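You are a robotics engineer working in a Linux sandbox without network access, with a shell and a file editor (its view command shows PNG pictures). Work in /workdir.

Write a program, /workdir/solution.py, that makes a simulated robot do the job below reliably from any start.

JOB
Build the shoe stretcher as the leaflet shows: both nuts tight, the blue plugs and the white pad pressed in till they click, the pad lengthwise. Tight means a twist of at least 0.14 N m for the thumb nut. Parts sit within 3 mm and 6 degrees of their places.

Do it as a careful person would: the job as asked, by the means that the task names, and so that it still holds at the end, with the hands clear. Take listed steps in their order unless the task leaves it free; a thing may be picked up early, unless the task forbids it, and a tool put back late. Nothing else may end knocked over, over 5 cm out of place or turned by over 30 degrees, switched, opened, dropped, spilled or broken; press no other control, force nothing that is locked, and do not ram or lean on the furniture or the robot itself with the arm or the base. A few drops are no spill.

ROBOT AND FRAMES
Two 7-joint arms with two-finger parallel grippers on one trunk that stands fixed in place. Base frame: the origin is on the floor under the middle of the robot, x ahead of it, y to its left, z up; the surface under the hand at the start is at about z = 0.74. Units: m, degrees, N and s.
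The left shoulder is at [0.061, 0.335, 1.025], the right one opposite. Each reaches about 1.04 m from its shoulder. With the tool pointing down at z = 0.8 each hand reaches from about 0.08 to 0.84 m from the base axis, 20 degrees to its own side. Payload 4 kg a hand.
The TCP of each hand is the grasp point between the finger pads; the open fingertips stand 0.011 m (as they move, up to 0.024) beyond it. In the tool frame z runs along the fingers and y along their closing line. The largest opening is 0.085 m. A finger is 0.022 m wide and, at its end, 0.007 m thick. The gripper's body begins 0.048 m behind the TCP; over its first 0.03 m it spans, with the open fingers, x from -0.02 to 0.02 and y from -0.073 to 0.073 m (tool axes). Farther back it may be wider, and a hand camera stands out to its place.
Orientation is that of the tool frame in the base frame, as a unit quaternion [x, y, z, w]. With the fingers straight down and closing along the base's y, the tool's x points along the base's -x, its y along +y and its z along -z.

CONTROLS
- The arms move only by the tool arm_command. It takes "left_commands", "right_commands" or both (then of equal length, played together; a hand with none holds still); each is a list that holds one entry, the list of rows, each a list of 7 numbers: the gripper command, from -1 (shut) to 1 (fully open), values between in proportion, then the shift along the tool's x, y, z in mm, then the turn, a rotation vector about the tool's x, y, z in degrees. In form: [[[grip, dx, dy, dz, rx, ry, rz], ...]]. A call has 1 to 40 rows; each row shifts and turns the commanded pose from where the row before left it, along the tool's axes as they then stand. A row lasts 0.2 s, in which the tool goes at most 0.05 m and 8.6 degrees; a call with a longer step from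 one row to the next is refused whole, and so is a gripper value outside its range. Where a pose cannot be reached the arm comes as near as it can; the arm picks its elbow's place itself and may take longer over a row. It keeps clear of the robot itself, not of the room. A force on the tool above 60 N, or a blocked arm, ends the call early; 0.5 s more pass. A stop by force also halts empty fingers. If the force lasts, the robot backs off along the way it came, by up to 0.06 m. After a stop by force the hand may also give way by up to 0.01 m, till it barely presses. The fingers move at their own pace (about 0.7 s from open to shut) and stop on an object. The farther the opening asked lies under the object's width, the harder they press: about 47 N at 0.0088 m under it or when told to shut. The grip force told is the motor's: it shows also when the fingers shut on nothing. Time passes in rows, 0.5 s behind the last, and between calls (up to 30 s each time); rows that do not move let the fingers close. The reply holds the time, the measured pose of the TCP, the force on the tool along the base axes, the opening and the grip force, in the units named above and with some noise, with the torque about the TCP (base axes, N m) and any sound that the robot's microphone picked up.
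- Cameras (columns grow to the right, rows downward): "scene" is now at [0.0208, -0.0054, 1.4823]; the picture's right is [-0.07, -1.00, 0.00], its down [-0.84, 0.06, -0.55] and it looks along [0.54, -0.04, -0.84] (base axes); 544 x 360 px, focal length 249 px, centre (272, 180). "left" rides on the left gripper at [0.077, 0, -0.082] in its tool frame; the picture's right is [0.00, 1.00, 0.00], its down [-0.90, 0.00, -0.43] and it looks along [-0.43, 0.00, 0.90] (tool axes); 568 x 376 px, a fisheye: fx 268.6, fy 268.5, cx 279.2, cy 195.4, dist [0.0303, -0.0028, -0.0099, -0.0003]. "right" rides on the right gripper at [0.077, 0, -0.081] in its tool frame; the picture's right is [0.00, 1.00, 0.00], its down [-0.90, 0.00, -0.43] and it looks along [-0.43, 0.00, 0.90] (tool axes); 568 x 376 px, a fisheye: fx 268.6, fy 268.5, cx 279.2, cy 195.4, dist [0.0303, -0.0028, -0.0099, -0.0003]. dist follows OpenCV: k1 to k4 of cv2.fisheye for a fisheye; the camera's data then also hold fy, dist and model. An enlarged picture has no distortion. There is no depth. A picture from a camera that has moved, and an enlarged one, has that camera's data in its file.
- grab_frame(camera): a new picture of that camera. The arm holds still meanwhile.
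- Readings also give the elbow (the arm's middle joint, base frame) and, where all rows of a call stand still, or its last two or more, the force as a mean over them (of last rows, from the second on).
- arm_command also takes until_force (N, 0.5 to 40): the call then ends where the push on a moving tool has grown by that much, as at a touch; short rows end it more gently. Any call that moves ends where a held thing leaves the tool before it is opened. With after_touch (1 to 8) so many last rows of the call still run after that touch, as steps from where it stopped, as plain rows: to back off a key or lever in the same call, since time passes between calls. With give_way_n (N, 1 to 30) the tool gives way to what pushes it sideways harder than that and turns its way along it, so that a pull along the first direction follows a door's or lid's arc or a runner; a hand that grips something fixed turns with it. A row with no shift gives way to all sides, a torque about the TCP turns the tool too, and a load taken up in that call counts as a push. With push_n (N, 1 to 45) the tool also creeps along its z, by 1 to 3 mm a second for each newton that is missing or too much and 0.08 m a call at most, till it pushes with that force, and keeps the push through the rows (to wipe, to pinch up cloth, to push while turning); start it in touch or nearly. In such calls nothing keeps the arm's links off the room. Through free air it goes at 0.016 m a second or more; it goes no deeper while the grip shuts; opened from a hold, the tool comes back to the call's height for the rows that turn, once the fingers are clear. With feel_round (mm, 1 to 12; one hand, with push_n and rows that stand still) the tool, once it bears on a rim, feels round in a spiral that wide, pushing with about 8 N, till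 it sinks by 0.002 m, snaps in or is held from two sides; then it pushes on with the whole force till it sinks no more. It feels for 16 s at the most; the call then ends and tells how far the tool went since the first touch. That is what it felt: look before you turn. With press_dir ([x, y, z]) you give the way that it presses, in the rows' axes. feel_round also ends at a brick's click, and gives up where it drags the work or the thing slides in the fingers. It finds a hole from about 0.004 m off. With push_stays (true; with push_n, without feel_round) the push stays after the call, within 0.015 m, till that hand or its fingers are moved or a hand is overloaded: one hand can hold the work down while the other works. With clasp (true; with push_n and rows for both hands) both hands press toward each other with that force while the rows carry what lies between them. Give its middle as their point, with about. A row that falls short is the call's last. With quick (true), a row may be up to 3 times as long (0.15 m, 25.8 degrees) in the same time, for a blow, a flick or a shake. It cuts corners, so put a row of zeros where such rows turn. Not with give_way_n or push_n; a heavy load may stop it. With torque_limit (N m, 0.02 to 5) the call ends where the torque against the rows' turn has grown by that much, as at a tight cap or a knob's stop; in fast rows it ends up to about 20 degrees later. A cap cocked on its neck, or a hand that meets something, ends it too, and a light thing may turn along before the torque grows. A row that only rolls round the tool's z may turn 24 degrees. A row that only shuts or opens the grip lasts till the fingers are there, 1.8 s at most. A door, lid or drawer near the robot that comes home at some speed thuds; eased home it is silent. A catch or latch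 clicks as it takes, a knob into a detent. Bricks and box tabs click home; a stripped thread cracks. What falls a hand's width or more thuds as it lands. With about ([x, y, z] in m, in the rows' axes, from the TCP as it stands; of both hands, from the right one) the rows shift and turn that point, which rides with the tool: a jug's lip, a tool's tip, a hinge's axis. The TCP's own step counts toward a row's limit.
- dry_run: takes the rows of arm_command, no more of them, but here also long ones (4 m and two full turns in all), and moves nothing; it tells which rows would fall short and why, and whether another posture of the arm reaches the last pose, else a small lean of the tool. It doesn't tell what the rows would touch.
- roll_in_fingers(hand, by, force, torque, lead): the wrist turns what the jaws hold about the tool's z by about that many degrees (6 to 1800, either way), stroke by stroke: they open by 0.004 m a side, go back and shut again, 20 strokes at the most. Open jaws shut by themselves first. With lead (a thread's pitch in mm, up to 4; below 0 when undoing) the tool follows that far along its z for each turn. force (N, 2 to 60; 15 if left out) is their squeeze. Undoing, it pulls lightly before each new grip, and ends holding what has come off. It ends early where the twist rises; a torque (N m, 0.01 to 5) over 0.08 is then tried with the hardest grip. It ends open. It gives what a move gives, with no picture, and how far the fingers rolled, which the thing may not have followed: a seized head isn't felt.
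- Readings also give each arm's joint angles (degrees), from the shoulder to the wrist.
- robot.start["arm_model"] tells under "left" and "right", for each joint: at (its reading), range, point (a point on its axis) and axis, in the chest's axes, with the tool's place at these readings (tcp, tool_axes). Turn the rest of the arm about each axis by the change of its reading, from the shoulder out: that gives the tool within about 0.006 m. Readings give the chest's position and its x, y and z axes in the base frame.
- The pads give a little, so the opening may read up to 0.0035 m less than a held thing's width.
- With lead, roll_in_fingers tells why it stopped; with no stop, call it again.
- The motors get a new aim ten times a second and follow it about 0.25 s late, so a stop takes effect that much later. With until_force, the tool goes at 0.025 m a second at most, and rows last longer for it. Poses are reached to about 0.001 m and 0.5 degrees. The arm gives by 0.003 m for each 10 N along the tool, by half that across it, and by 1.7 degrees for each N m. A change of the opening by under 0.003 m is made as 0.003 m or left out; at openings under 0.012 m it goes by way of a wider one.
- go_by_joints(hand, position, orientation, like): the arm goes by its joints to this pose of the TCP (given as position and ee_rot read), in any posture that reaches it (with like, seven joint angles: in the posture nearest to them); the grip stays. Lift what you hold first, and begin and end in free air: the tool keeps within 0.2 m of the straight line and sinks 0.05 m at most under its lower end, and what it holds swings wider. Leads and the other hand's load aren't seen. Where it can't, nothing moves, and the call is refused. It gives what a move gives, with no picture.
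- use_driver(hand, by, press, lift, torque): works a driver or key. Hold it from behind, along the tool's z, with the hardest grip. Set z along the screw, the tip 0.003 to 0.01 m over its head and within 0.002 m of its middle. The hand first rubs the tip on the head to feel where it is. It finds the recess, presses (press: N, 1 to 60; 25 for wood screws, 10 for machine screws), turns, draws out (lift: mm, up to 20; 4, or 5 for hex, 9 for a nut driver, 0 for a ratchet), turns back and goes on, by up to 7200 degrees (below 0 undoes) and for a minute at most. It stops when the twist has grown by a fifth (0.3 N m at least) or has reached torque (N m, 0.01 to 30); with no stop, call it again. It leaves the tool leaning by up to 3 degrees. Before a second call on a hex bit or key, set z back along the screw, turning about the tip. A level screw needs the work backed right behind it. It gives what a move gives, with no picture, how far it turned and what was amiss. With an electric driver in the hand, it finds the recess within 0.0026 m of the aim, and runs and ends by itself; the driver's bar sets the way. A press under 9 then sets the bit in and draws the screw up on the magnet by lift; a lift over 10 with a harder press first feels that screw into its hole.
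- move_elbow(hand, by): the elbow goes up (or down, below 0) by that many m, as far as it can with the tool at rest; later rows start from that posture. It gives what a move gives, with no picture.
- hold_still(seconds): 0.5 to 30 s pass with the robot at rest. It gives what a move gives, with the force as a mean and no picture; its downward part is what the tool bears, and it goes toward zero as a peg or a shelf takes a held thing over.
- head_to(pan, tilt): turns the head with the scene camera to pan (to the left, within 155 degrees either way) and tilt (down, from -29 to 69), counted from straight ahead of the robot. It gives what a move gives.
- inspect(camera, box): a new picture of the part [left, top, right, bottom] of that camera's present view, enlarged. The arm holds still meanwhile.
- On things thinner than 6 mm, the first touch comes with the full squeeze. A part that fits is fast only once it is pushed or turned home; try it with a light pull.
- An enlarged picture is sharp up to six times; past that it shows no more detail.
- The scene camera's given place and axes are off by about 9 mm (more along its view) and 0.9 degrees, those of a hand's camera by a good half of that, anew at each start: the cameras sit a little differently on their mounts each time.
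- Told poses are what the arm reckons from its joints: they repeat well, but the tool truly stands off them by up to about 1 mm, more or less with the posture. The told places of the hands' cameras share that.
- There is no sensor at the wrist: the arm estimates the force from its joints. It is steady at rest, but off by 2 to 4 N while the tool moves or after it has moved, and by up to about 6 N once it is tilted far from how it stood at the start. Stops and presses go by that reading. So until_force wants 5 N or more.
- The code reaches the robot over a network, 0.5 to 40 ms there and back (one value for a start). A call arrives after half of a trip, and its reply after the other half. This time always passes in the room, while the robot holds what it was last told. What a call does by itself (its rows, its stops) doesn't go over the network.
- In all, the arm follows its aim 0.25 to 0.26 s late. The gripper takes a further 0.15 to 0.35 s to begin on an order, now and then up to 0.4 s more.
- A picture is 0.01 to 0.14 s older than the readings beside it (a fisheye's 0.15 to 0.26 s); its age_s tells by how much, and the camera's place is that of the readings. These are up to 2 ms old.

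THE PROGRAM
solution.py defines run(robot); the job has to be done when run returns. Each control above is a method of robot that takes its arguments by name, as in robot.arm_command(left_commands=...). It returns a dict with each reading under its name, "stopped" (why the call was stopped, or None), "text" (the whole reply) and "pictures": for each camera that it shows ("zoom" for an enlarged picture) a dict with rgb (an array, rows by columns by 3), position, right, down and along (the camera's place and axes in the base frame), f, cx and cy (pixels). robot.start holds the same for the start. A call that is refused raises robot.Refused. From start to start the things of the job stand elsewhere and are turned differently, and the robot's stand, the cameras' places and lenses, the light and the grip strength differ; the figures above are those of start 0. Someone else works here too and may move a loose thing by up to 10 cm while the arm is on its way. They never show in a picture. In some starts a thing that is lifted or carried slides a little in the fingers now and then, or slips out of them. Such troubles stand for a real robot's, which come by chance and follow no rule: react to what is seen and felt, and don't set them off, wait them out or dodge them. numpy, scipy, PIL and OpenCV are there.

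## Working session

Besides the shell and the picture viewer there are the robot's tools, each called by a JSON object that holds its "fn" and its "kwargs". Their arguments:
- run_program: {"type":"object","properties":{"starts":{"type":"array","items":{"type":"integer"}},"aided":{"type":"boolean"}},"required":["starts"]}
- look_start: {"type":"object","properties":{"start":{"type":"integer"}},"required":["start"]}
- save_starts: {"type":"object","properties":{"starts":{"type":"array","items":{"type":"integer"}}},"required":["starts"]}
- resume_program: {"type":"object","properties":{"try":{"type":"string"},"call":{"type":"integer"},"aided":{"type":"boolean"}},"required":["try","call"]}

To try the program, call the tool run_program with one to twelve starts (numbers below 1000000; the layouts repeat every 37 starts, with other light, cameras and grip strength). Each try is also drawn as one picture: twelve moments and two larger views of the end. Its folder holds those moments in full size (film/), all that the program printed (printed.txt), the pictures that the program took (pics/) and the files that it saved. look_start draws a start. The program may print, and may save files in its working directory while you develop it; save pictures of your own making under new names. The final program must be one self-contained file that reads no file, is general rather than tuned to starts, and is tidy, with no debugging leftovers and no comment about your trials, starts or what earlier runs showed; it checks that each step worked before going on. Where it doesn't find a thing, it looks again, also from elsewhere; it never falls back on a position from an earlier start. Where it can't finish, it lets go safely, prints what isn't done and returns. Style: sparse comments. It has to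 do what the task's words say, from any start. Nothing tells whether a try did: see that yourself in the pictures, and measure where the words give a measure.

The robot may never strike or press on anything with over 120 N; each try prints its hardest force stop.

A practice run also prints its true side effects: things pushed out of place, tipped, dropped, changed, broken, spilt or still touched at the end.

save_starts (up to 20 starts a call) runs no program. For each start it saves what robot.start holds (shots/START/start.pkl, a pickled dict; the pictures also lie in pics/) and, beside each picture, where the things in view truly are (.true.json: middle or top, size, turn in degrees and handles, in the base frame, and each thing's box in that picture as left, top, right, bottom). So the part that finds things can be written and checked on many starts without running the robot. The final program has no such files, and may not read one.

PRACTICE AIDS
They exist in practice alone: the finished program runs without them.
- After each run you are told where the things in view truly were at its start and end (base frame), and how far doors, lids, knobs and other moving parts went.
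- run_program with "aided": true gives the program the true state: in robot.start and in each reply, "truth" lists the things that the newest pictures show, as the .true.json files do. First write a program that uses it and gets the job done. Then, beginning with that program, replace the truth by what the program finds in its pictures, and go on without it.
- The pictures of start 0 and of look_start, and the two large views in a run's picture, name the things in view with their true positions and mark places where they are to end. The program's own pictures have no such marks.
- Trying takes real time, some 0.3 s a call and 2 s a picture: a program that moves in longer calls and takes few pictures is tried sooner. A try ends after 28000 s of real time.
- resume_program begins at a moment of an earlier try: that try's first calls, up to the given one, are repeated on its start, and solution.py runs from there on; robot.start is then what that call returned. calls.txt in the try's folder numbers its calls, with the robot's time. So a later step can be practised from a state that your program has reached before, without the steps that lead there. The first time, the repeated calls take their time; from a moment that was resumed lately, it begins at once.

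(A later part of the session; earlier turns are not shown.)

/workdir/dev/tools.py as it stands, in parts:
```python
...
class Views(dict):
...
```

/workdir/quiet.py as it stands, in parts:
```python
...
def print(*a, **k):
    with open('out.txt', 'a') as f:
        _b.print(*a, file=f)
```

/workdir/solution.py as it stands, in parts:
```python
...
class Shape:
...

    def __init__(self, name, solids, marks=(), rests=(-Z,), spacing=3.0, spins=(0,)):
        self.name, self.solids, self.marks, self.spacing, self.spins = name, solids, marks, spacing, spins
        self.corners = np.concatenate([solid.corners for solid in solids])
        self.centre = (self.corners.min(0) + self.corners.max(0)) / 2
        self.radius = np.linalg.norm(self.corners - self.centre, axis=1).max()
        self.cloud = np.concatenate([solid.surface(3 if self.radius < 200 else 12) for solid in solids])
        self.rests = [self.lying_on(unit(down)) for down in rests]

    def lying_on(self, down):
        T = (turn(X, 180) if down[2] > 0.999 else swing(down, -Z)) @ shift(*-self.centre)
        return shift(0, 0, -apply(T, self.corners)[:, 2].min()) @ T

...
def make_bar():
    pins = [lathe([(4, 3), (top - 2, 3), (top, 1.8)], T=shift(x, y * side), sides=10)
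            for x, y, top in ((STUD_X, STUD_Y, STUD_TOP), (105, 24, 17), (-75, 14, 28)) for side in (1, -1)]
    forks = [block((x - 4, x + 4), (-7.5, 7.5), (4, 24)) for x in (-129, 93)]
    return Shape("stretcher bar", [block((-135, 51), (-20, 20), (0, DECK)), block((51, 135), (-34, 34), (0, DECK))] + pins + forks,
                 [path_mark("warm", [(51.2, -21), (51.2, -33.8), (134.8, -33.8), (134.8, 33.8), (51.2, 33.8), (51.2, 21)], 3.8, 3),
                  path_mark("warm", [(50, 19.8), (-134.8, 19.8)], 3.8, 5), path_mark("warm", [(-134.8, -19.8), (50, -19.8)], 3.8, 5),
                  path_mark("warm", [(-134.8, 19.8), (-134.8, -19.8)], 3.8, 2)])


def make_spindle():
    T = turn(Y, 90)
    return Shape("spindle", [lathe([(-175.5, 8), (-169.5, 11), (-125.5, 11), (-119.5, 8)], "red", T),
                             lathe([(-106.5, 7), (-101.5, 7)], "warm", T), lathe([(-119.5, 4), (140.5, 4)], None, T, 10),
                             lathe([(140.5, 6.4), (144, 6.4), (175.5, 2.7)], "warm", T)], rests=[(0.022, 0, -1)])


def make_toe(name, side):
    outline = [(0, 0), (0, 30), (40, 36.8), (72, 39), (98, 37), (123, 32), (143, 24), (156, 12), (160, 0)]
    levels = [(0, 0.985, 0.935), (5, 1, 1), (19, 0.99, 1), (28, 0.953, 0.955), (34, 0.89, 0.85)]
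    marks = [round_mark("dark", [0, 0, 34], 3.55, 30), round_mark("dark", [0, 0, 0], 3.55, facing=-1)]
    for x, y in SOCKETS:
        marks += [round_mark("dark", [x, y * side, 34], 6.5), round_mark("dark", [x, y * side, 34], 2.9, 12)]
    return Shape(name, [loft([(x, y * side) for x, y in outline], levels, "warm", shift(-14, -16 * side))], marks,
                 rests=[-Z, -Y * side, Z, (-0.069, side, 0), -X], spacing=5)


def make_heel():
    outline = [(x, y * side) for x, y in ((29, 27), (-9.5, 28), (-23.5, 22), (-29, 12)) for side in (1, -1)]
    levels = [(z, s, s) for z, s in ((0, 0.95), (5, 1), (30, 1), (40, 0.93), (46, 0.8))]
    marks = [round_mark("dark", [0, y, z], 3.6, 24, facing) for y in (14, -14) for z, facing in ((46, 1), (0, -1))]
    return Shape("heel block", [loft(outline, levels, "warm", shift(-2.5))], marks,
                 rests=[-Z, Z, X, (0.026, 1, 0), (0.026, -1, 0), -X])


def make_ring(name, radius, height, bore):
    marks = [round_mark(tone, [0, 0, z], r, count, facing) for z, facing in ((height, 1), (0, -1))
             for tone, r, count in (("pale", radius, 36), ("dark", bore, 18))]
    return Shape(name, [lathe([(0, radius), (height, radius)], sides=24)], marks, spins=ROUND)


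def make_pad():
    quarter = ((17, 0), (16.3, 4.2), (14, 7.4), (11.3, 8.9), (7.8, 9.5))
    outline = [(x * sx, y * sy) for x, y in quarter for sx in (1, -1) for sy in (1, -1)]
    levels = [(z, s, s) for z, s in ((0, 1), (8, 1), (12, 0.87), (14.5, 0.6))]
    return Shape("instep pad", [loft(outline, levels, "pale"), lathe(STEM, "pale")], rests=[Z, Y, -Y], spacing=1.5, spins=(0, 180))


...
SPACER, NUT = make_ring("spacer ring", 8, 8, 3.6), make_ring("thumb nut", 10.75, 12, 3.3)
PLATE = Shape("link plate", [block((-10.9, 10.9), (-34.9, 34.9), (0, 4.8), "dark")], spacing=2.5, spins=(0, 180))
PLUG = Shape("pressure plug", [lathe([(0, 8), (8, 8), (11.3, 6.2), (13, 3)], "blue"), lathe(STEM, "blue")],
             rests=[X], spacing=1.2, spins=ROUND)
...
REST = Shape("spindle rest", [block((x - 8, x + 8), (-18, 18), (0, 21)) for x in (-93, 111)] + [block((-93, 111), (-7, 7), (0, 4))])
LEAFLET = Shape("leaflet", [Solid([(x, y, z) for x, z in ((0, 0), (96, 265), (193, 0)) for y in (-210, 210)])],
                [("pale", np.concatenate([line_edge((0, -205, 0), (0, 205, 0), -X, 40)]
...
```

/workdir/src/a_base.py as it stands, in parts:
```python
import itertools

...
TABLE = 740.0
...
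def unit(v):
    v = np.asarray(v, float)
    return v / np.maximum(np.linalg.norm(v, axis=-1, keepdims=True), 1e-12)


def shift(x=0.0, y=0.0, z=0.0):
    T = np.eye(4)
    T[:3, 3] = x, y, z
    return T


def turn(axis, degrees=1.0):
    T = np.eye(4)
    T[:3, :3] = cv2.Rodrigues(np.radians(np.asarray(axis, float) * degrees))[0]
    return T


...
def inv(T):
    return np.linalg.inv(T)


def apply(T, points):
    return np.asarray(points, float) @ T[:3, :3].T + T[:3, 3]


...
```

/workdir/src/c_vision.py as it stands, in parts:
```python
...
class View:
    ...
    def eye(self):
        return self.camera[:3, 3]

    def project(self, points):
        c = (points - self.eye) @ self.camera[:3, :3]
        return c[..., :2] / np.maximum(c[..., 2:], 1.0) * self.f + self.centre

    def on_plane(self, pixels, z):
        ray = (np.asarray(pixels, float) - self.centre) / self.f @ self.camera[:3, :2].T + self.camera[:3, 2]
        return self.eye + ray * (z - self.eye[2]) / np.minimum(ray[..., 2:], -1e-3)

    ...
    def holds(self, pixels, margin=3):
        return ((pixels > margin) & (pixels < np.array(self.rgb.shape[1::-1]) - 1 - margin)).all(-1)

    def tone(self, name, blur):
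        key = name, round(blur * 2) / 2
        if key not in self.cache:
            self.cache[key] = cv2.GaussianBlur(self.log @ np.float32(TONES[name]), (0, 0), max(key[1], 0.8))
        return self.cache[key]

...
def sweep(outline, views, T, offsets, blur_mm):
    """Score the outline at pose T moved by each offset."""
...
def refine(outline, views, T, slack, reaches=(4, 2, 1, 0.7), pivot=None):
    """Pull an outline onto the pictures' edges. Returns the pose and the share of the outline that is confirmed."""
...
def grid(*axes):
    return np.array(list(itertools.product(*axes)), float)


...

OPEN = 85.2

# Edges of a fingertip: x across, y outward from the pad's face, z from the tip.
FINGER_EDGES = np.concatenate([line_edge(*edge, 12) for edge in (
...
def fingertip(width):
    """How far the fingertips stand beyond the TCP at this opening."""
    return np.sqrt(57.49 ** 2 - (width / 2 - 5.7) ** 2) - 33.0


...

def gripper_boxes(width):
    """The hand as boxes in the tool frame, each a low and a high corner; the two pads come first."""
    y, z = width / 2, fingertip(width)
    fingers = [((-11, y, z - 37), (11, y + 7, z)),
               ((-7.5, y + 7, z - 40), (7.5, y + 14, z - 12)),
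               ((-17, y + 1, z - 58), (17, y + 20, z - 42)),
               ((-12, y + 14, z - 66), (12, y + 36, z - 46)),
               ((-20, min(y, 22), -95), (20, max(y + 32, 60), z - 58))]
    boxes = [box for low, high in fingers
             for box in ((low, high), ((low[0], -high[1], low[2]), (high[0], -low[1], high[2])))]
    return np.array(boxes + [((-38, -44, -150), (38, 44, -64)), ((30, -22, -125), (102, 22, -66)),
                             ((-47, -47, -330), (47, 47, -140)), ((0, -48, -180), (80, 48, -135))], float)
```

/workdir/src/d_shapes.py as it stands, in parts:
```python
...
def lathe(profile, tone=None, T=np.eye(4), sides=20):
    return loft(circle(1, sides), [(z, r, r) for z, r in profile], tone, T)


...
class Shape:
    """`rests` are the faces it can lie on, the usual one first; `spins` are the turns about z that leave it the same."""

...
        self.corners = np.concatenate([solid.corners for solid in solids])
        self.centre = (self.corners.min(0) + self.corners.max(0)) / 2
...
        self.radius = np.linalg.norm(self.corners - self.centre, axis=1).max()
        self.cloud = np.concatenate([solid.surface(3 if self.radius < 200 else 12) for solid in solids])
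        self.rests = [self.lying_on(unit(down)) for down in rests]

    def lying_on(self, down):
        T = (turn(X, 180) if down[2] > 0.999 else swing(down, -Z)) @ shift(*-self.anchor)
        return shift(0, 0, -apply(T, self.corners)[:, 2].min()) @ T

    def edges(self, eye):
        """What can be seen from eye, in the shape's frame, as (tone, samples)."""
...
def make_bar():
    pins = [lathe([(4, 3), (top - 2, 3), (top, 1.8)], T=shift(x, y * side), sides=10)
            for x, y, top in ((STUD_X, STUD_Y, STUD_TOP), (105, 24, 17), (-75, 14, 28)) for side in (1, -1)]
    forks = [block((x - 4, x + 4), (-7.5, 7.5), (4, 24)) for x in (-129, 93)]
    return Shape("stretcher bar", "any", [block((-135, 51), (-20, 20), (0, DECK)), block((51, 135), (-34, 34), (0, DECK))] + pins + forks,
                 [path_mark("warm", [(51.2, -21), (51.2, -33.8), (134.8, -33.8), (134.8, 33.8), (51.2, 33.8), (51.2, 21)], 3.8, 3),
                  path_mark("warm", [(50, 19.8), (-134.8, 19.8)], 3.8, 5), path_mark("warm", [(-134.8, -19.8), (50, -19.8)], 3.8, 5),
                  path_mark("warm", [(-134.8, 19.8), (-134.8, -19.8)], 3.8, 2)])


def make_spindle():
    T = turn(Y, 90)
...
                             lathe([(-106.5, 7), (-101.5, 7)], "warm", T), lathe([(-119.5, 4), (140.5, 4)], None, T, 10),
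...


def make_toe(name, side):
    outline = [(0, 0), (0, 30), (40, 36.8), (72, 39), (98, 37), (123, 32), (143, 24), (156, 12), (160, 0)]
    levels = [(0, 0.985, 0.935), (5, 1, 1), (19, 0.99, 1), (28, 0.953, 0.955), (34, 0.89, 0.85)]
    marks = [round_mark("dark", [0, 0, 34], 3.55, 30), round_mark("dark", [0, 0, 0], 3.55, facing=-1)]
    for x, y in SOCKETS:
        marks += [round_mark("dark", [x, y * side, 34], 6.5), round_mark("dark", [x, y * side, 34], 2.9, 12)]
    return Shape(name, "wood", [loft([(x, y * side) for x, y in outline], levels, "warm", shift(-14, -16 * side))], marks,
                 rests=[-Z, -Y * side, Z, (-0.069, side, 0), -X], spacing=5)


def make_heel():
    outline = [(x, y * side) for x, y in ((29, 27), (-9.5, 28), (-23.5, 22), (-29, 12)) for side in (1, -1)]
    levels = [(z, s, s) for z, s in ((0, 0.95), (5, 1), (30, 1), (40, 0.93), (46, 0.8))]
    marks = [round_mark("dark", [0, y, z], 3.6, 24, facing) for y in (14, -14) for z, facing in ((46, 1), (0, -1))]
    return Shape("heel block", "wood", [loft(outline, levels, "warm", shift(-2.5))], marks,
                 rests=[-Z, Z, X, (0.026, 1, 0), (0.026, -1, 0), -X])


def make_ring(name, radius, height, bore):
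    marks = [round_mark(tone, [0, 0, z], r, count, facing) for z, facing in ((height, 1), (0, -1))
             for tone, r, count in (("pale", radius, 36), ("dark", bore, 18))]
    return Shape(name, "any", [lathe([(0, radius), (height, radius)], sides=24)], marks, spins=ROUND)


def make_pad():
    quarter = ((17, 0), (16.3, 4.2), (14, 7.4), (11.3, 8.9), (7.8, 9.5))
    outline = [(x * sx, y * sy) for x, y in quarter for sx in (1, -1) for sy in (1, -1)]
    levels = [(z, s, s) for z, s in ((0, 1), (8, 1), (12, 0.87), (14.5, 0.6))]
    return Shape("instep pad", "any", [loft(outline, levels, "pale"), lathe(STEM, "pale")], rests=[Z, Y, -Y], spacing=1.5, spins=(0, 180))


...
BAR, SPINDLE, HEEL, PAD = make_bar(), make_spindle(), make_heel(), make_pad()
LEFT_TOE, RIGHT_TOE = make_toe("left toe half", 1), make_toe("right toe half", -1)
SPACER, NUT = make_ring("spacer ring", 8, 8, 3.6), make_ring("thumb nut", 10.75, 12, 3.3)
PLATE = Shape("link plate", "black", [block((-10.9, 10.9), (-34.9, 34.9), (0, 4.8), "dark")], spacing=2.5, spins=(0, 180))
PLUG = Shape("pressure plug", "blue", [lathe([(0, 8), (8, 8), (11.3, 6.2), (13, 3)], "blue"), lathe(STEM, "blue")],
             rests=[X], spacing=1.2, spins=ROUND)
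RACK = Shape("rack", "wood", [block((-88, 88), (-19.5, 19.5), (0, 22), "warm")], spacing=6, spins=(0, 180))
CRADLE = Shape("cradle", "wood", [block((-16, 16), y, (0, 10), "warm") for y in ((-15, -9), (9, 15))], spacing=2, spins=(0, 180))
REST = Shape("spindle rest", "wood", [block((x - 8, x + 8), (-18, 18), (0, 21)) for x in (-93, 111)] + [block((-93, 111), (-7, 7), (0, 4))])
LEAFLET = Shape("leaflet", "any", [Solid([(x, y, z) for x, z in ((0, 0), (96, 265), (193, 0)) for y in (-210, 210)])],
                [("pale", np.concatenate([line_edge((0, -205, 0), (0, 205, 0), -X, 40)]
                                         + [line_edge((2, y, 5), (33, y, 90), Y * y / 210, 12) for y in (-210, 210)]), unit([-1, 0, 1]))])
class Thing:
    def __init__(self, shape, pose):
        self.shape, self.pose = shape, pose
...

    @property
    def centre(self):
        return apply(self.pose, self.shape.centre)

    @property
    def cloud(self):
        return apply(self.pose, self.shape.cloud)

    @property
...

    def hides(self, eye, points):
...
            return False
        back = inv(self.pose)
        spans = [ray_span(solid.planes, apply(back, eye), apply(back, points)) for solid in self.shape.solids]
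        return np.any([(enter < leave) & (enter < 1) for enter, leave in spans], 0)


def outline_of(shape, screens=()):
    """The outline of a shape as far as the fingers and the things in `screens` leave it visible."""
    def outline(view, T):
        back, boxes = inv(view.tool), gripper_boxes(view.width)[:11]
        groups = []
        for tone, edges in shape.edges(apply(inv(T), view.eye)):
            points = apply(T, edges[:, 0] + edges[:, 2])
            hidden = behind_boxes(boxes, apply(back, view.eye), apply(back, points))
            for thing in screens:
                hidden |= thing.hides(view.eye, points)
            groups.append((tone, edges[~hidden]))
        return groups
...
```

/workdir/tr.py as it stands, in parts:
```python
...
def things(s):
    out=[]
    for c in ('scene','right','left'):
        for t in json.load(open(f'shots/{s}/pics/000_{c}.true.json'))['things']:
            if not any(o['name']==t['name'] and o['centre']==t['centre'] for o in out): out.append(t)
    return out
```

View /workdir/v/a.png

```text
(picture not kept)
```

```bash
cd /workdir
python3 - <<'E'
import re
p='/workdir/src/d_shapes.py'; s=open(p).read()
s=s.replace('''    def __init__(self, name, solids, marks=(), rests=(-Z,), spacing=3.0, spins=(0,)):
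        self.name, self.solids, self.marks, self.spacing, self.spins = name, solids, marks, spacing, spins
        self.corners = np.concatenate([solid.corners for solid in solids])
        self.centre = (self.corners.min(0) + self.corners.max(0)) / 2
''','''    def __init__(self, name, colour, solids, marks=(), rests=(-Z,), spacing=3.0, spins=(0,), anchor=None):
        self.name, self.colour, self.solids, self.marks, self.spacing, self.spins = name, colour, solids, marks, spacing, spins
        self.corners = np.concatenate([solid.corners for solid in solids])
        self.centre = (self.corners.min(0) + self.corners.max(0)) / 2
        self.anchor = self.centre if anchor is None else np.array(anchor)
''')
s=s.replace("@ shift(*-self.centre)","@ shift(*-self.anchor)")
s=s.replace('Shape("stretcher bar", [','Shape("stretcher bar", "any", [').replace('Shape("spindle", [','Shape("spindle", "red", [')
s=s.replace('rests=[(0.022, 0, -1)])','rests=[-Z, (0.016, 0, -1)], anchor=(-147.5, 0, 0))')
s=s.replace('return Shape(name, [loft','return Shape(name, "wood", [loft').replace('Shape("heel block", [','Shape("heel block", "wood", [')
s=s.replace('return Shape(name, [lathe','return Shape(name, "any", [lathe').replace('Shape("instep pad", [','Shape("instep pad", "any", [')
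s=s.replace('Shape("link plate", [','Shape("link plate", "black", [').replace('Shape("pressure plug", [','Shape("pressure plug", "blue", [')
for n in ('rack','cradle','spindle rest'): s=s.replace(f'Shape("{n}", [',f'Shape("{n}", "wood", [')
s=s.replace('Shape("leaflet", [','Shape("leaflet", "any", [')
s=s.replace('''        self.shape, self.pose = shape, pose
''','''        self.shape, self.pose = shape, pose
        self.fitted = False
''')
s=s.replace('''    def hides(self, eye, points):
        back = inv(self.pose)
''','''    @property
    def corners(self):
        return apply(self.pose, self.shape.corners)

    def hides(self, eye, points):
        if not (np.linalg.norm(np.cross(unit(points - eye), self.centre - eye), axis=1) < self.shape.radius).any():
            return False
        back = inv(self.pose)
''')
open(p,'w').write(s)
E
cat > src/e_world.py <<'E'
# ---------------------------------------------------------------- what lies where

KIT = {SPINDLE: 1, BAR: 1, RACK: 1, LEFT_TOE: 1, RIGHT_TOE: 1, HEEL: 1, PLATE: 1, CRADLE: 1, PAD: 1, NUT: 2, SPACER: 2, PLUG: 3}
FIXTURES = (RACK, CRADLE, REST, LEAFLET)
LYING = (15, 15, 0.3, 0.2, 0.2, 15)


def colour_masks(view):
    warm, blue, red, light = (view.tone(name, 1) for name in ("warm", "blue", "red", "light"))
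    cool = warm < np.percentile(warm, 45)
    warm, blue, red, light = (tone - np.median(tone[cool]) for tone in (warm, blue, red, light))
    return {"table": (abs(warm) < 0.1) & (abs(red) < 0.08), "any": warm > 0.11, "wood": warm > 0.4, "red": red > 0.6,
            "black": (warm > 0.08) & (light < -0.25), "blue": blue > 0.3}


def cover(view, bodies, margin=1):
    """The pixels covered by convex bodies, each given by its corners."""
    mask = np.zeros(view.rgb.shape[:2], np.uint8)
    for corners in bodies:
        if ((corners - view.eye) @ view.camera[:3, 2]).max() > 0:
            cv2.fillConvexPoly(mask, cv2.convexHull(view.project(corners).round().astype(np.int32)), 1)
    return cv2.dilate(mask, np.ones((2 * margin + 1,) * 2)) > 0


def blobs(mask):
    count, labels = cv2.connectedComponents(cv2.morphologyEx(mask.astype(np.uint8), cv2.MORPH_OPEN, np.ones((3, 3))))
    sizes = np.bincount(labels.ravel())
    return [np.argwhere(labels == k)[:, ::-1] for k in range(1, count) if sizes[k] > 40]


def in_sight(shape, T, view, screens=()):
    """The part of a shape's outline that this view can show."""
    shown = sum(view.holds(view.project(apply(T, edges[:, 0]))).sum() for _, edges in outline_of(shape, screens)(view, T))
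    return shown / max(sum(len(edges) for _, edges in shape.edges(apply(inv(T), view.eye))), 1)


def best_fit(outline, views, poses, offsets, blur, slack, tries=3):
    """Sweep each pose over the offsets, then refine the most promising."""
    scores = np.array([sweep(outline, views, T, offsets, blur) for T in poses])
    starts = [shift(*offsets[scores[k].argmax()]) @ poses[k] for k in np.argsort(-scores.max(1))[:tries]]
    return max((refine(outline, views, T, slack, (2.5 * blur, 1.5 * blur, blur, 1, 0.7)) for T in starts), key=lambda fit: fit[1])


class World:
    def __init__(self):
        self.things = []
        self.table = None

    def all(self, shape):
        return [thing for thing in self.things if thing.shape is shape]

    def others(self, *left_out):
        return [thing for thing in self.things if thing not in left_out]

    def missing(self):
        return [shape for shape, count in KIT.items() if len(self.all(shape)) < count]

    def inside_table(self, points):
        return -(points[:, :2] @ self.table.equations[:, :2].T + self.table.equations[:, 2]).max()

    def find_table(self, views):
        patches = [view.on_plane(max(found, key=len)[::7], TABLE)[:, :2]
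                   for view in views if (found := blobs(ndimage.binary_erosion(colour_masks(view)["table"], iterations=2)))]
        self.table = ConvexHull(np.concatenate(patches))

    def find_leaflet(self, views):
        poses = [shift(850, 0, TABLE) @ turn(Z, yaw) for yaw in range(-42, 43, 3)]
        offsets = grid(range(-160, 200, 8), range(-400, 400, 12), [0])
        T, share = best_fit(outline_of(LEAFLET), [view for view in views if view.eye[0] > 600], poses, offsets, 6, LYING)
        if share > 0.5:
            self.things.append(Thing(LEAFLET, T))

    def leftovers(self, shape, view):
        """Patches in the shape's colour that no known thing explains, each with how ill its size suits."""
        top = [(*self.table.points[k], TABLE) for k in self.table.vertices]
        bodies = [apply(thing.pose, solid.corners) for thing in self.things for solid in thing.shape.solids
                  if shape.colour in ("any", "wood") or thing.shape in (shape, LEAFLET)]
        bodies += [apply(view.tool, grid(*box.T)) for box in gripper_boxes(view.width)[:10]]
        mask = colour_masks(view)[shape.colour] & cover(view, [np.array(top)], 0) & ~cover(view, bodies, 3)
        for pixels in blobs(mask):
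            place = view.on_plane(pixels.mean(0), TABLE + 10)
            T = shift(place[0], place[1], TABLE) @ shape.rests[0]
            area = sum(ConvexHull(view.project(apply(T, solid.corners))).volume for solid in shape.solids[:2])
            if 0.35 < len(pixels) / area < 8:
                yield abs(np.log(len(pixels) / area)), view, pixels

    def explain(self, shape, view, pixels, views):
        """The pose in which a shape fits a patch best, and how well."""
        outline = outline_of(shape, self.things)
        lever = np.linalg.norm(shape.corners - shape.anchor, axis=1).max()
        blur = np.clip(lever / 12, 1.5, 4)
        fits = []
        for rest in shape.rests:
            spots = view.on_plane(pixels, TABLE + apply(rest, shape.anchor)[2]) * [1, 1, 0]
            middle = spots.mean(0)
            offsets = np.unique(((spots - middle) / blur).round(), axis=0) * blur
            offsets = offsets[np.argsort(np.linalg.norm(offsets, axis=1))[:500]]
            span = 360 / len(shape.spins) if abs(rest[2, 2]) > 0.9 else 360
            poses = [shift(*middle + Z * TABLE) @ turn(Z, yaw) @ rest for yaw in np.arange(0, span, np.degrees(2 * blur / lever))]
            T, share = best_fit(outline, [view], poses, offsets, blur, LYING)
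            if share > 0.3 and in_sight(shape, T, view) > 0.6:
                fits.append(self.settle(shape, T, view, views))
                if fits[-1][1] > 0.85:
                    break
        return max(fits, key=lambda fit: fit[1], default=(None, 0.0))

    def settle(self, shape, T, view, views):
        """Find from several views whether a thing lies on the table or on top of something."""
        outline = outline_of(shape, self.things)
        ray = view.eye - apply(T, shape.anchor)
        views = [other for other in views if in_sight(shape, T, other) > 0.5]
        flat = refine(outline, views, T, LYING)
        raised = best_fit(outline, views, [T], np.outer(np.arange(0, 56, 2), ray / ray[2]), 2, (15, 15, 5, 0.2, 0.2, 15))
        best = raised if raised[0][2, 3] > T[2, 3] + 3 and raised[1] > flat[1] + 0.1 else flat
        return best[0], max(refine(outline, [other], best[0], LYING, (2, 1))[1] for other in views)

    def discover(self, views):
        for shape in self.missing():
            patches = sorted((patch for view in views for patch in self.leftovers(shape, view)), key=lambda patch: patch[0])
            for _, view, pixels in patches[:10]:
                known = cover(view, [thing.corners for thing in self.all(shape)])
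                if shape in self.missing() and known[pixels[:, 1], pixels[:, 0]].mean() < 0.7:
                    T, share = self.explain(shape, view, pixels[~known[pixels[:, 1], pixels[:, 0]]], views)
                    if share > 0.72:
                        self.things.append(Thing(shape, T))
                        if shape is SPINDLE and T[2, 3] > TABLE + 16 and not self.all(REST):
                            self.things.append(Thing(REST, shift(0, 0, TABLE - T[2, 3]) @ T))


E
cat > dev/t_world.py <<'E'
exec(open('/workdir/dev/tools.py').read())
import time,re
sys.path.insert(0,'/workdir'); from tr import things
_ex=World.explain
log=[]
def ex(self,shape,view,pixels,views):
    r=_ex(self,shape,view,pixels,views); log.append((shape.name.split()[-2 if 'toe' in shape.name else -1][:5],round(float(r[1]),2))); return r
World.explain=ex
for d in sys.argv[1:]:
    s=int(re.search(r'start(\d+)',d)[1]); V=Views(d); views=[V[n] for n in V.meta if V.meta[n]['radius']==292][:8]
    t=time.time(); W=World(); W.find_table(views); W.find_leaflet(views); t1=time.time(); log.clear(); W.discover(views)
    out=[]
    for o in things(s%37):
        m=[x for x in W.things if x.shape.name.split()[-1]==o['name'].split()[-1] and x.shape.name.split()[0] in o['name']]
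        if m:
            x=min(m,key=lambda x:np.linalg.norm(x.centre-np.array(o['centre'])*1000)); e=x.centre-np.array(o['centre'])*1000
            if np.linalg.norm(e)>4: out.append((o['name'],e.round().tolist()))
    lf=W.all(LEAFLET)
    print(s,f'{t1-t:.0f}+{time.time()-t1:.0f}s',W.table.min_bound.round(),W.table.max_bound.round(),lf and lf[0].centre.round(),'MISSING',[m.name for m in W.missing()],out,'low',[l for l in log if 0.55<l[1]<0.85],len(log),flush=True)
E
python3 dev/t_world.py runs/008_start0 runs/011_start{1,2,4,5} 2>&1 | tail -20
```

```text
0 2+7s [ 220. -745.] [1058.  645.] [959.  31. 873.] MISSING [] [('stretcher spindle', [-1.0, 294.0, -7.0]), ('link plate', [-145.0, -8.0, -1.0]), ('spacer ring', [314.0, -45.0, -1.0]), ('thumb nut', [157.0, -265.0, -0.0])] low [('toe', 0.79), ('pad', 0.58)] 23
1 1+8s [ 269. -597.] [1058.  782.] [986. 191. 872.] MISSING [] [('link plate', [-84.0, -456.0, -1.0]), ('thumb nut', [248.0, -198.0, -0.0])] low [('rack', 0.62), ('rack', 0.6), ('pad', 0.59), ('pad', 0.57), ('pad', 0.65)] 29
2 1+8s [ 275. -698.] [1061.  700.] [1005.  -92.  872.] MISSING [] [('stretcher spindle', [0.0, 1.0, -6.0])] low [('toe', 0.78), ('pad', 0.57), ('nut', 0.66), ('nut', 0.6), ('ring', 0.59), ('ring', 0.63), ('ring', 0.57)] 32
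4 2+7s [ 219. -696.] [1060.  696.] [ 957. -113.  873.] MISSING [] [('link plate', [-73.0, -115.0, 0.0]), ('thumb nut', [193.0, -520.0, -1.0]), ('thumb nut', [40.0, -538.0, -1.0])] low [('toe', 0.84), ('pad', 0.64), ('nut', 0.73)] 22
5 2+7s [ 270. -743.] [1059.  644.] [928. -81. 873.] MISSING ['cradle'] [('stretcher spindle', [-2.0, -1.0, -7.0]), ('link plate', [-189.0, 142.0, -10.0])] low [('toe', 0.81), ('plate', 0.77), ('cradl', 0.63), ('cradl', 0.63), ('cradl', 0.63), ('ring', 0.61)] 30
```

```bash
cd /workdir; python3 - <<'E'
p='/workdir/src/d_shapes.py'; s=open(p).read()
s=s.replace('''    return Shape("spindle", "red", [lathe([(-175.5, 8), (-169.5, 11), (-125.5, 11), (-119.5, 8)], "red", T),
                             lathe([(-106.5, 7), (-101.5, 7)], "warm", T), lathe([(-119.5, 4), (140.5, 4)], None, T, 10),
                             lathe([(140.5, 6.4), (144, 6.4), (175.5, 2.7)], "warm", T)], rests=[-Z, (0.016, 0, -1)], anchor=(-147.5, 0, 0))
''','''    solids = [lathe([(-175.5, 8), (-169.5, 11), (-125.5, 11), (-119.5, 8)], "red", T),
              lathe([(-106.5, 7), (-101.5, 7)], "warm", T), lathe([(-119.5, 4), (140.5, 4)], None, T, 10),
              lathe([(140.5, 6.4), (144, 6.4), (175.5, 2.7)], "warm", T)]
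    shape = Shape("stretcher spindle", "red", solids, rests=[(0.026, 0, -1)], spacing=2, anchor=(-147.5, 0, 0))
    shape.rests.insert(0, shift(147.5, 0, 20))
    return shape
''')
open(p,'w').write(s)
p='/workdir/src/e_world.py'; s=open(p).read()
a=s.index("    def leftovers"); 
s=s[:a]+'''    def unexplained(self, shape, view):
        """The pixels in which a new thing of this shape could show, and those of them that have its colour."""
        top = np.array([(*self.table.points[k], TABLE) for k in self.table.vertices])
        bodies = [apply(thing.pose, solid.corners) for thing in self.things for solid in thing.shape.solids
                  if shape.colour in ("any", "wood") or thing.shape in (shape, LEAFLET)]
        bodies += [apply(view.tool, grid(*box.T)) for box in gripper_boxes(view.width)[:FINGER_BOXES]]
        room = cover(view, [top], 0) & ~cover(view, bodies, 2)
        return room, room & colour_masks(view)[shape.colour]

    def patches(self, shape, view):
        """Unexplained patches of about the shape's size, each with how ill its size suits."""
        for pixels in blobs(self.unexplained(shape, view)[1]):
            place = view.on_plane(pixels.mean(0), TABLE + 10)
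            ratio = len(pixels) / silhouette(shape, shift(*place - 10 * Z) @ shape.rests[0], view)[1]
            if 0.35 < ratio < 8:
                yield abs(np.log(ratio / 1.15)), view, pixels

    def explain(self, shape, view, pixels, views):
        """The pose in which a shape fits a patch best, and how well."""
        outline = outline_of(shape, self.things)
        room, mask = self.unexplained(shape, view)
        lever = np.linalg.norm(shape.corners - shape.anchor, axis=1).max()
        blur = np.clip(lever / 12, 1.5, 4)
        fits = [(None, 0.0)]
        for rest in shape.rests:
            spots = view.on_plane(pixels, TABLE + apply(rest, shape.anchor)[2]) * [1, 1, 0]
            middle = spots.mean(0)
            offsets = np.unique(((spots - middle) / blur).round(), axis=0) * blur
            offsets = offsets[np.argsort(np.linalg.norm(offsets, axis=1))[:500]]
            span = 360 / len(shape.spins) if abs(rest[2, 2]) > 0.9 else 360
            poses = [shift(*middle + Z * TABLE) @ turn(Z, yaw) @ rest for yaw in np.arange(0, span, np.degrees(2 * blur / lever))]
            T, share = best_fit(outline_of(shape), [view], poses, offsets, blur, LYING)
            if share > 0.3 and in_sight(shape, T, view) > 0.7:
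                T = self.settle(shape, T, view, views)
                inside, area = silhouette(shape, T, view)
                around = ndimage.binary_dilation(inside, iterations=5) & ~ndimage.binary_dilation(inside, iterations=2)
                fill = (inside & mask).sum() / max((inside & room).sum(), 0.5 * area) - 0.7 * mask[around].mean()
                fits.append((T, fill * refine(outline, [view], T, LYING, (3, 3))[1]))
                if fits[-1][1] > 0.8:
                    break
        return max(fits, key=lambda fit: fit[1])

    def settle(self, shape, T, view, views):
        """Find from several views whether a thing lies on the table or on top of something."""
        outline = outline_of(shape, self.things)
        ray = view.eye - apply(T, shape.anchor)
        views = [other for other in views if in_sight(shape, T, other) > 0.5]
        flat = refine(outline, views, T, LYING)
        raised = best_fit(outline, views, [T], np.outer(np.arange(0, 56, 2), ray / ray[2]), 2, (15, 15, 5, 0.2, 0.2, 15))
        return raised[0] if raised[0][2, 3] > T[2, 3] + 3 and raised[1] > flat[1] + 0.15 else flat[0]

    def discover(self, views):
        """Look for the things that are not known yet, the clear cases first."""
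        tried = {}
        for enough in (0.75, 0.55):
            for shape in self.missing():
                patches = sorted((patch for view in views for patch in self.patches(shape, view)), key=lambda patch: patch[0])
                for _, view, pixels in patches[:10]:
                    if shape in self.missing() and self.unexplained(shape, view)[0][pixels[:, 1], pixels[:, 0]].mean() > 0.8:
                        key = shape, view, pixels.tobytes()
                        tried[key] = tried.get(key) or self.explain(shape, view, pixels, views)
                        if tried[key][1] > enough:
                            self.add(shape, tried[key][0])

    def add(self, shape, T):
        self.things.append(Thing(shape, T))
        if shape is SPINDLE and abs(T[2, 3] - TABLE - 20) < 3 and not self.all(REST):
            self.things.append(Thing(REST, T @ shift(0, 0, -20)))


'''
s=s.replace('''def blobs(mask):''','''def silhouette(shape, T, view):
    """The pixels that a shape's main solids cover, and their area were the picture boundless."""
    bodies = [apply(T, solid.corners) for solid in shape.solids[:2]]
    return cover(view, bodies, 0), sum(ConvexHull(view.project(corners)).volume for corners in bodies)


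def blobs(mask):''')
open(p,'w').write(s)
p='/workdir/src/c_vision.py'; s=open(p).read()
a=s.index("def gripper_boxes")
s=s[:a]+'''def gripper_boxes(width):
    """The hand as boxes in the tool frame, each a low and a high corner: the two pads, the rest of the fingers, the body."""
    y, z = width / 2, fingertip(width)
    fingers = [((-11, y, z - 37), (11, y + 7, z)),
               ((-7.5, y + 7, z - 19), (7.5, y + 11, z - 12)),
               ((-7.5, y + 7, z - 42), (7.5, y + 14, z - 19)),
               ((-17, y + 1, z - 58), (17, y + 20, z - 42)),
               ((-12, y + 14, z - 66), (12, y + 36, z - 46)),
               ((-20, min(y, 22), -95), (20, max(y + 32, 60), z - 58))]
    boxes = [box for low, high in fingers
             for box in ((low, high), ((low[0], -high[1], low[2]), (high[0], -low[1], high[2])))]
    return np.array(boxes + [((-20, -40, -100), (20, 40, -48)), ((-38, -42, -150), (38, 42, -78)), ((30, -20, -125), (102, 20, -72)),
                             ((-47, -47, -330), (47, 47, -140)), ((0, -48, -180), (80, 48, -135))], float)


'''
s=s.replace("OPEN = 85.2\n","OPEN = 85.2\nFINGER_BOXES = 12\n")
open(p,'w').write(s)
p='/workdir/src/d_shapes.py'; s=open(p).read()
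s=s.replace("gripper_boxes(view.width)[:11]","gripper_boxes(view.width)[:FINGER_BOXES + 2]")
open(p,'w').write(s)
E
sed -i 's/0.55<l\[1\]<0.85/0.4<l[1]<0.75/' dev/t_world.py
(python3 dev/t_world.py runs/008_start0 runs/011_start{1,2,4,5} 2>&1 | tail -20) & python3 dev/t_world.py runs/011_start{6,7,11,13,14,16} 2>&1 | tail; wait
```

```text
0 2+20s [ 220. -745.] [1058.  645.] [959.  31. 873.] MISSING [] [] low [('toe', 0.62), ('toe', 0.67), ('toe', 0.69), ('toe', 0.7), ('toe', 0.74), ('toe', 0.56), ('cradl', 0.67), ('cradl', 0.72), ('cradl', 0.66), ('cradl', 0.7)] 38
1 2+10s [ 269. -597.] [1058.  782.] [986. 191. 872.] MISSING [] [('left toe half', [-100.0, -20.0, -1.0]), ('right toe half', [99.0, 21.0, -1.0])] low [('rack', 0.49), ('rack', 0.47), ('plate', 0.48), ('cradl', 0.66), ('cradl', 0.7), ('cradl', 0.7), ('cradl', 0.72), ('nut', 0.5)] 35
2 2+12s [ 275. -698.] [1061.  700.] [1005.  -92.  872.] MISSING [] [] low [('toe', 0.65), ('toe', 0.64), ('plate', 0.7), ('cradl', 0.7), ('cradl', 0.66), ('cradl', 0.71), ('cradl', 0.7)] 35
4 2+12s [ 219. -696.] [1060.  696.] [ 957. -113.  873.] MISSING [] [('left toe half', [-70.0, 52.0, -1.0]), ('right toe half', [71.0, -51.0, -2.0])] low [('cradl', 0.68), ('cradl', 0.68), ('cradl', 0.67), ('cradl', 0.73), ('nut', 0.74), ('ring', 0.54)] 43
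5 2+8s [ 270. -743.] [1059.  644.] [928. -81. 873.] MISSING [] [] low [('cradl', 0.71), ('cradl', 0.72), ('nut', 0.44), ('plug', 0.58), ('plug', 0.72)] 30
6 2+9s [ 272. -697.] [1060.  695.] [1001.   55.  873.] MISSING [] [('left toe half', [-109.0, -62.0, -1.0]), ('right toe half', [109.0, 62.0, 0.0])] low [('cradl', 0.63), ('cradl', 0.64), ('cradl', 0.7), ('cradl', 0.7)] 27
7 2+10s [ 219. -746.] [1059.  647.] [944. -22. 873.] MISSING [] [('left toe half', [-116.0, 35.0, 0.0]), ('right toe half', [116.0, -36.0, 3.0])] low [('toe', 0.65), ('plate', 0.41), ('cradl', 0.61), ('cradl', 0.69), ('cradl', 0.65), ('cradl', 0.69)] 30
11 2+9s [ 221. -648.] [1062.  747.] [947.  96. 873.] MISSING [] [('left toe half', [-188.0, 51.0, -1.0]), ('right toe half', [189.0, -53.0, 0.0])] low [('rack', 0.51), ('cradl', 0.63), ('cradl', 0.72), ('cradl', 0.68), ('cradl', 0.7)] 30
13 2+14s [ 222. -599.] [1061.  782.] [879.  18. 873.] MISSING [] [('left toe half', [-131.0, -34.0, 0.0]), ('right toe half', [132.0, 31.0, -2.0])] low [('rack', 0.49), ('toe', 0.65), ('toe', 0.53), ('toe', 0.6), ('cradl', 0.67), ('cradl', 0.71), ('cradl', 0.68), ('nut', 0.55), ('nut', 0.72)] 36
14 2+11s [ 222. -778.] [1060.  600.] [1015.   23.  873.] MISSING [] [] low [('spind', 0.48), ('spind', 0.72), ('spind', 0.74), ('plate', 0.42), ('cradl', 0.68), ('cradl', 0.71)] 33
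16 2+10s [ 320. -695.] [1060.  695.] [1065.  -58.  872.] MISSING [] [('left toe half', [-78.0, 36.0, -0.0]), ('right toe half', [81.0, -34.0, -1.0])] low [('toe', 0.65), ('cradl', 0.66), ('cradl', 0.68)] 31
```

```bash
cd /workdir; python3 - <<'E'
p='/workdir/src/e_world.py'; s=open(p).read()
a=s.index("    def explain"); b=s.index("    def settle")
s=s[:a]+'''    def explain(self, shape, rest, view, pixels, views):
        """The pose in which a shape lying in this way fits a patch best, and how well."""
        lever = np.linalg.norm(shape.corners - shape.anchor, axis=1).max()
        blur = np.clip(lever / 12, 1.5, 4)
        spots = view.on_plane(pixels, TABLE + apply(rest, shape.anchor)[2]) * [1, 1, 0]
        middle = spots.mean(0)
        offsets = np.unique(((spots - middle) / blur).round(), axis=0) * blur
        offsets = offsets[np.argsort(np.linalg.norm(offsets, axis=1))[:500]]
        span = 360 / len(shape.spins) if abs(rest[2, 2]) > 0.9 else 360
        poses = [shift(*middle + Z * TABLE) @ turn(Z, yaw) @ rest for yaw in np.arange(0, span, np.degrees(2 * blur / lever))]
        T, share = best_fit(outline_of(shape), [view], poses, offsets, blur, LYING)
        if share < 0.3 or in_sight(shape, T, view) < 0.7:
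            return T, 0.0
        T = self.settle(shape, T, view, views)
        room, mask = self.unexplained(shape, view)
        seen, share = refine(outline_of(shape, self.things), [view], T, LYING, (3, 3))
        inside, area = silhouette(shape, seen, view)
        around = ndimage.binary_dilation(inside, iterations=5) & ~ndimage.binary_dilation(inside, iterations=2)
        fill = (inside & mask).sum() / max((inside & room).sum(), 0.5 * area) - 0.7 * (around & mask).sum() / max(around.sum(), 1)
        return T, fill * share

'''+s[b:]
a=s.index("    def discover"); b=s.index("    def add")
s=s[:a]+'''    def discover(self, views):
        """Look for the things that are not known: first the clear cases, then those that may have tumbled."""
        for thorough, enough in ((False, 0.75), (True, 0.5)):
            for shape in self.missing():
                patches = sorted((patch for view in views for patch in self.patches(shape, view)), key=lambda patch: patch[0])
                fits = (self.explain(shape, rest, view, pixels, views) + (rest is shape.rests[0],)
                        for _, view, pixels in patches[:8] for rest in shape.rests[:None if thorough else 1])
                for T, score, _ in sorted(fits, key=lambda fit: -fit[1] - 0.1 * fit[2]) if thorough else fits:
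                    if score > enough and all(np.linalg.norm(apply(T, shape.centre) - thing.centre) > 12 for thing in self.things):
                        self.add(shape, T)
                    if shape not in self.missing():
                        break

'''+s[b:]
s=s.replace('''def colour_masks(view):
''','''@functools.lru_cache(maxsize=16)
def colour_masks(view):
''')
open(p,'w').write(s)
p='/workdir/src/a_base.py'; s=open(p).read()
s=s.replace("import itertools","import functools\nimport itertools")
open(p,'w').write(s)
E
sed -i 's/def ex(self,shape,view,pixels,views)/def ex(self,shape,*a)/; s/_ex(self,shape,view,pixels,views)/_ex(self,shape,*a)/; s/0.4<l\[1\]<0.75\]/0.45<l[1]<0.75 and l[0]!="cradl"]/' dev/t_world.py
(python3 dev/t_world.py runs/008_start0 runs/011_start{1,2,4,5} 2>&1 | tail -20) & python3 dev/t_world.py runs/011_start{6,7,11,13,14,16} 2>&1 | tail; wait
```

```text
6 2+7s [ 272. -697.] [1060.  695.] [1001.   55.  873.] MISSING [] [] low [] 33
7 2+7s [ 219. -746.] [1059.  647.] [944. -22. 873.] MISSING [] [] low [('toe', 0.74)] 36
11 2+7s [ 221. -648.] [1062.  747.] [947.  96. 873.] MISSING [] [] low [('rack', 0.52), ('toe', 0.71)] 43
13 2+9s [ 222. -599.] [1061.  782.] [879.  18. 873.] MISSING [] [] low [('rack', 0.49), ('toe', 0.66), ('toe', 0.69), ('nut', 0.54), ('nut', 0.74)] 57
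14 2+11s [ 222. -778.] [1060.  600.] [1015.   23.  873.] MISSING [] [] low [('spind', 0.48), ('spind', 0.71), ('spind', 0.72), ('spind', 0.48), ('spind', 0.48), ('spind', 0.71), ('spind', 0.71), ('spind', 0.72), ('spind', 0.72)] 48
16 2+7s [ 320. -695.] [1060.  695.] [1065.  -58.  872.] MISSING [] [] low [] 36
0 2+14s [ 220. -745.] [1058.  645.] [959.  31. 873.] MISSING [] [] low [('spind', 0.54), ('toe', 0.69), ('toe', 0.71), ('toe', 0.73), ('toe', 0.69), ('toe', 0.51), ('toe', 0.71), ('toe', 0.48), ('toe', 0.58), ('toe', 0.73), ('toe', 0.54)] 75
1 2+8s [ 269. -597.] [1058.  782.] [986. 191. 872.] MISSING [] [] low [('rack', 0.49), ('rack', 0.47), ('toe', 0.73), ('plate', 0.47)] 46
2 2+12s [ 275. -698.] [1061.  700.] [1005.  -92.  872.] MISSING [] [] low [('toe', 0.73), ('plate', 0.68), ('toe', 0.66), ('toe', 0.54), ('toe', 0.73), ('toe', 0.64), ('toe', 0.61)] 62
4 2+20s [ 219. -696.] [1060.  696.] [ 957. -113.  873.] MISSING ['spacer ring'] [('spacer ring', [-45.0, -29.0, -0.0])] low [('toe', 0.7), ('toe', 0.71), ('toe', 0.73), ('toe', 0.71), ('toe', 0.69), ('toe', 0.73), ('toe', 0.7), ('toe', 0.58), ('toe', 0.67), ('toe', 0.71), ('toe', 0.56), ('toe', 0.57)] 84
5 1+5s [ 270. -743.] [1059.  644.] [928. -81. 873.] MISSING [] [] low [('plug', 0.72), ('plug', 0.72)] 36
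```

```bash
cd /workdir; cat > /tmp/a.py <<'E'
exec(open('/workdir/dev/tools.py').read())
V=Views('runs/011_start4'); views=[V[n] for n in V.meta if V.meta[n]['radius']==292]
W=World(); W.find_table(views); W.find_leaflet(views)
for v in views:
    for r,_,px in W.patches(SPACER,v):
        p=v.on_plane(px.mean(0),744)
        if np.linalg.norm(p[:2]-[715,165])<45:
            T,s=W.explain(SPACER,SPACER.rests[0],v,px,views); print(v.n,p.round(),round(r,2),len(px),T[:3,3],round(s,2),refine(outline_of(SPACER),[v],T,LYING,(3,3))[1])
E
python3 /tmp/a.py
```

```text
4 [737. 174. 744.] 0.16 205 [736.86 176.05 739.25] 0.81 1.0
4 [693. 147. 744.] 0.17 208 [692.93 148.74 739.59] 0.78 1.0
5 [737. 176. 744.] 0.2 220 [736.87 176.05 739.25] 1.0 1.0
5 [693. 148. 744.] 0.19 221 [692.94 148.74 739.58] 1.0 1.0
6 [739. 175. 744.] 0.16 210 [736.85 176.08 739.27] 0.78 1.0
6 [695. 148. 744.] 0.13 207 [692.95 148.69 739.5 ] 0.83 1.0
7 [739. 174. 744.] 0.27 209 [736.85 176.06 739.24] 0.72 1.0
7 [695. 147. 744.] 0.28 205 [692.93 148.7  739.51] 0.72 1.0
12 [695. 154. 744.] 0.07 229 [692.95 148.77 739.58] 0.8 1.0
13 [697. 153. 744.] 0.21 219 [692.95 148.79 739.63] 0.74 1.0
```

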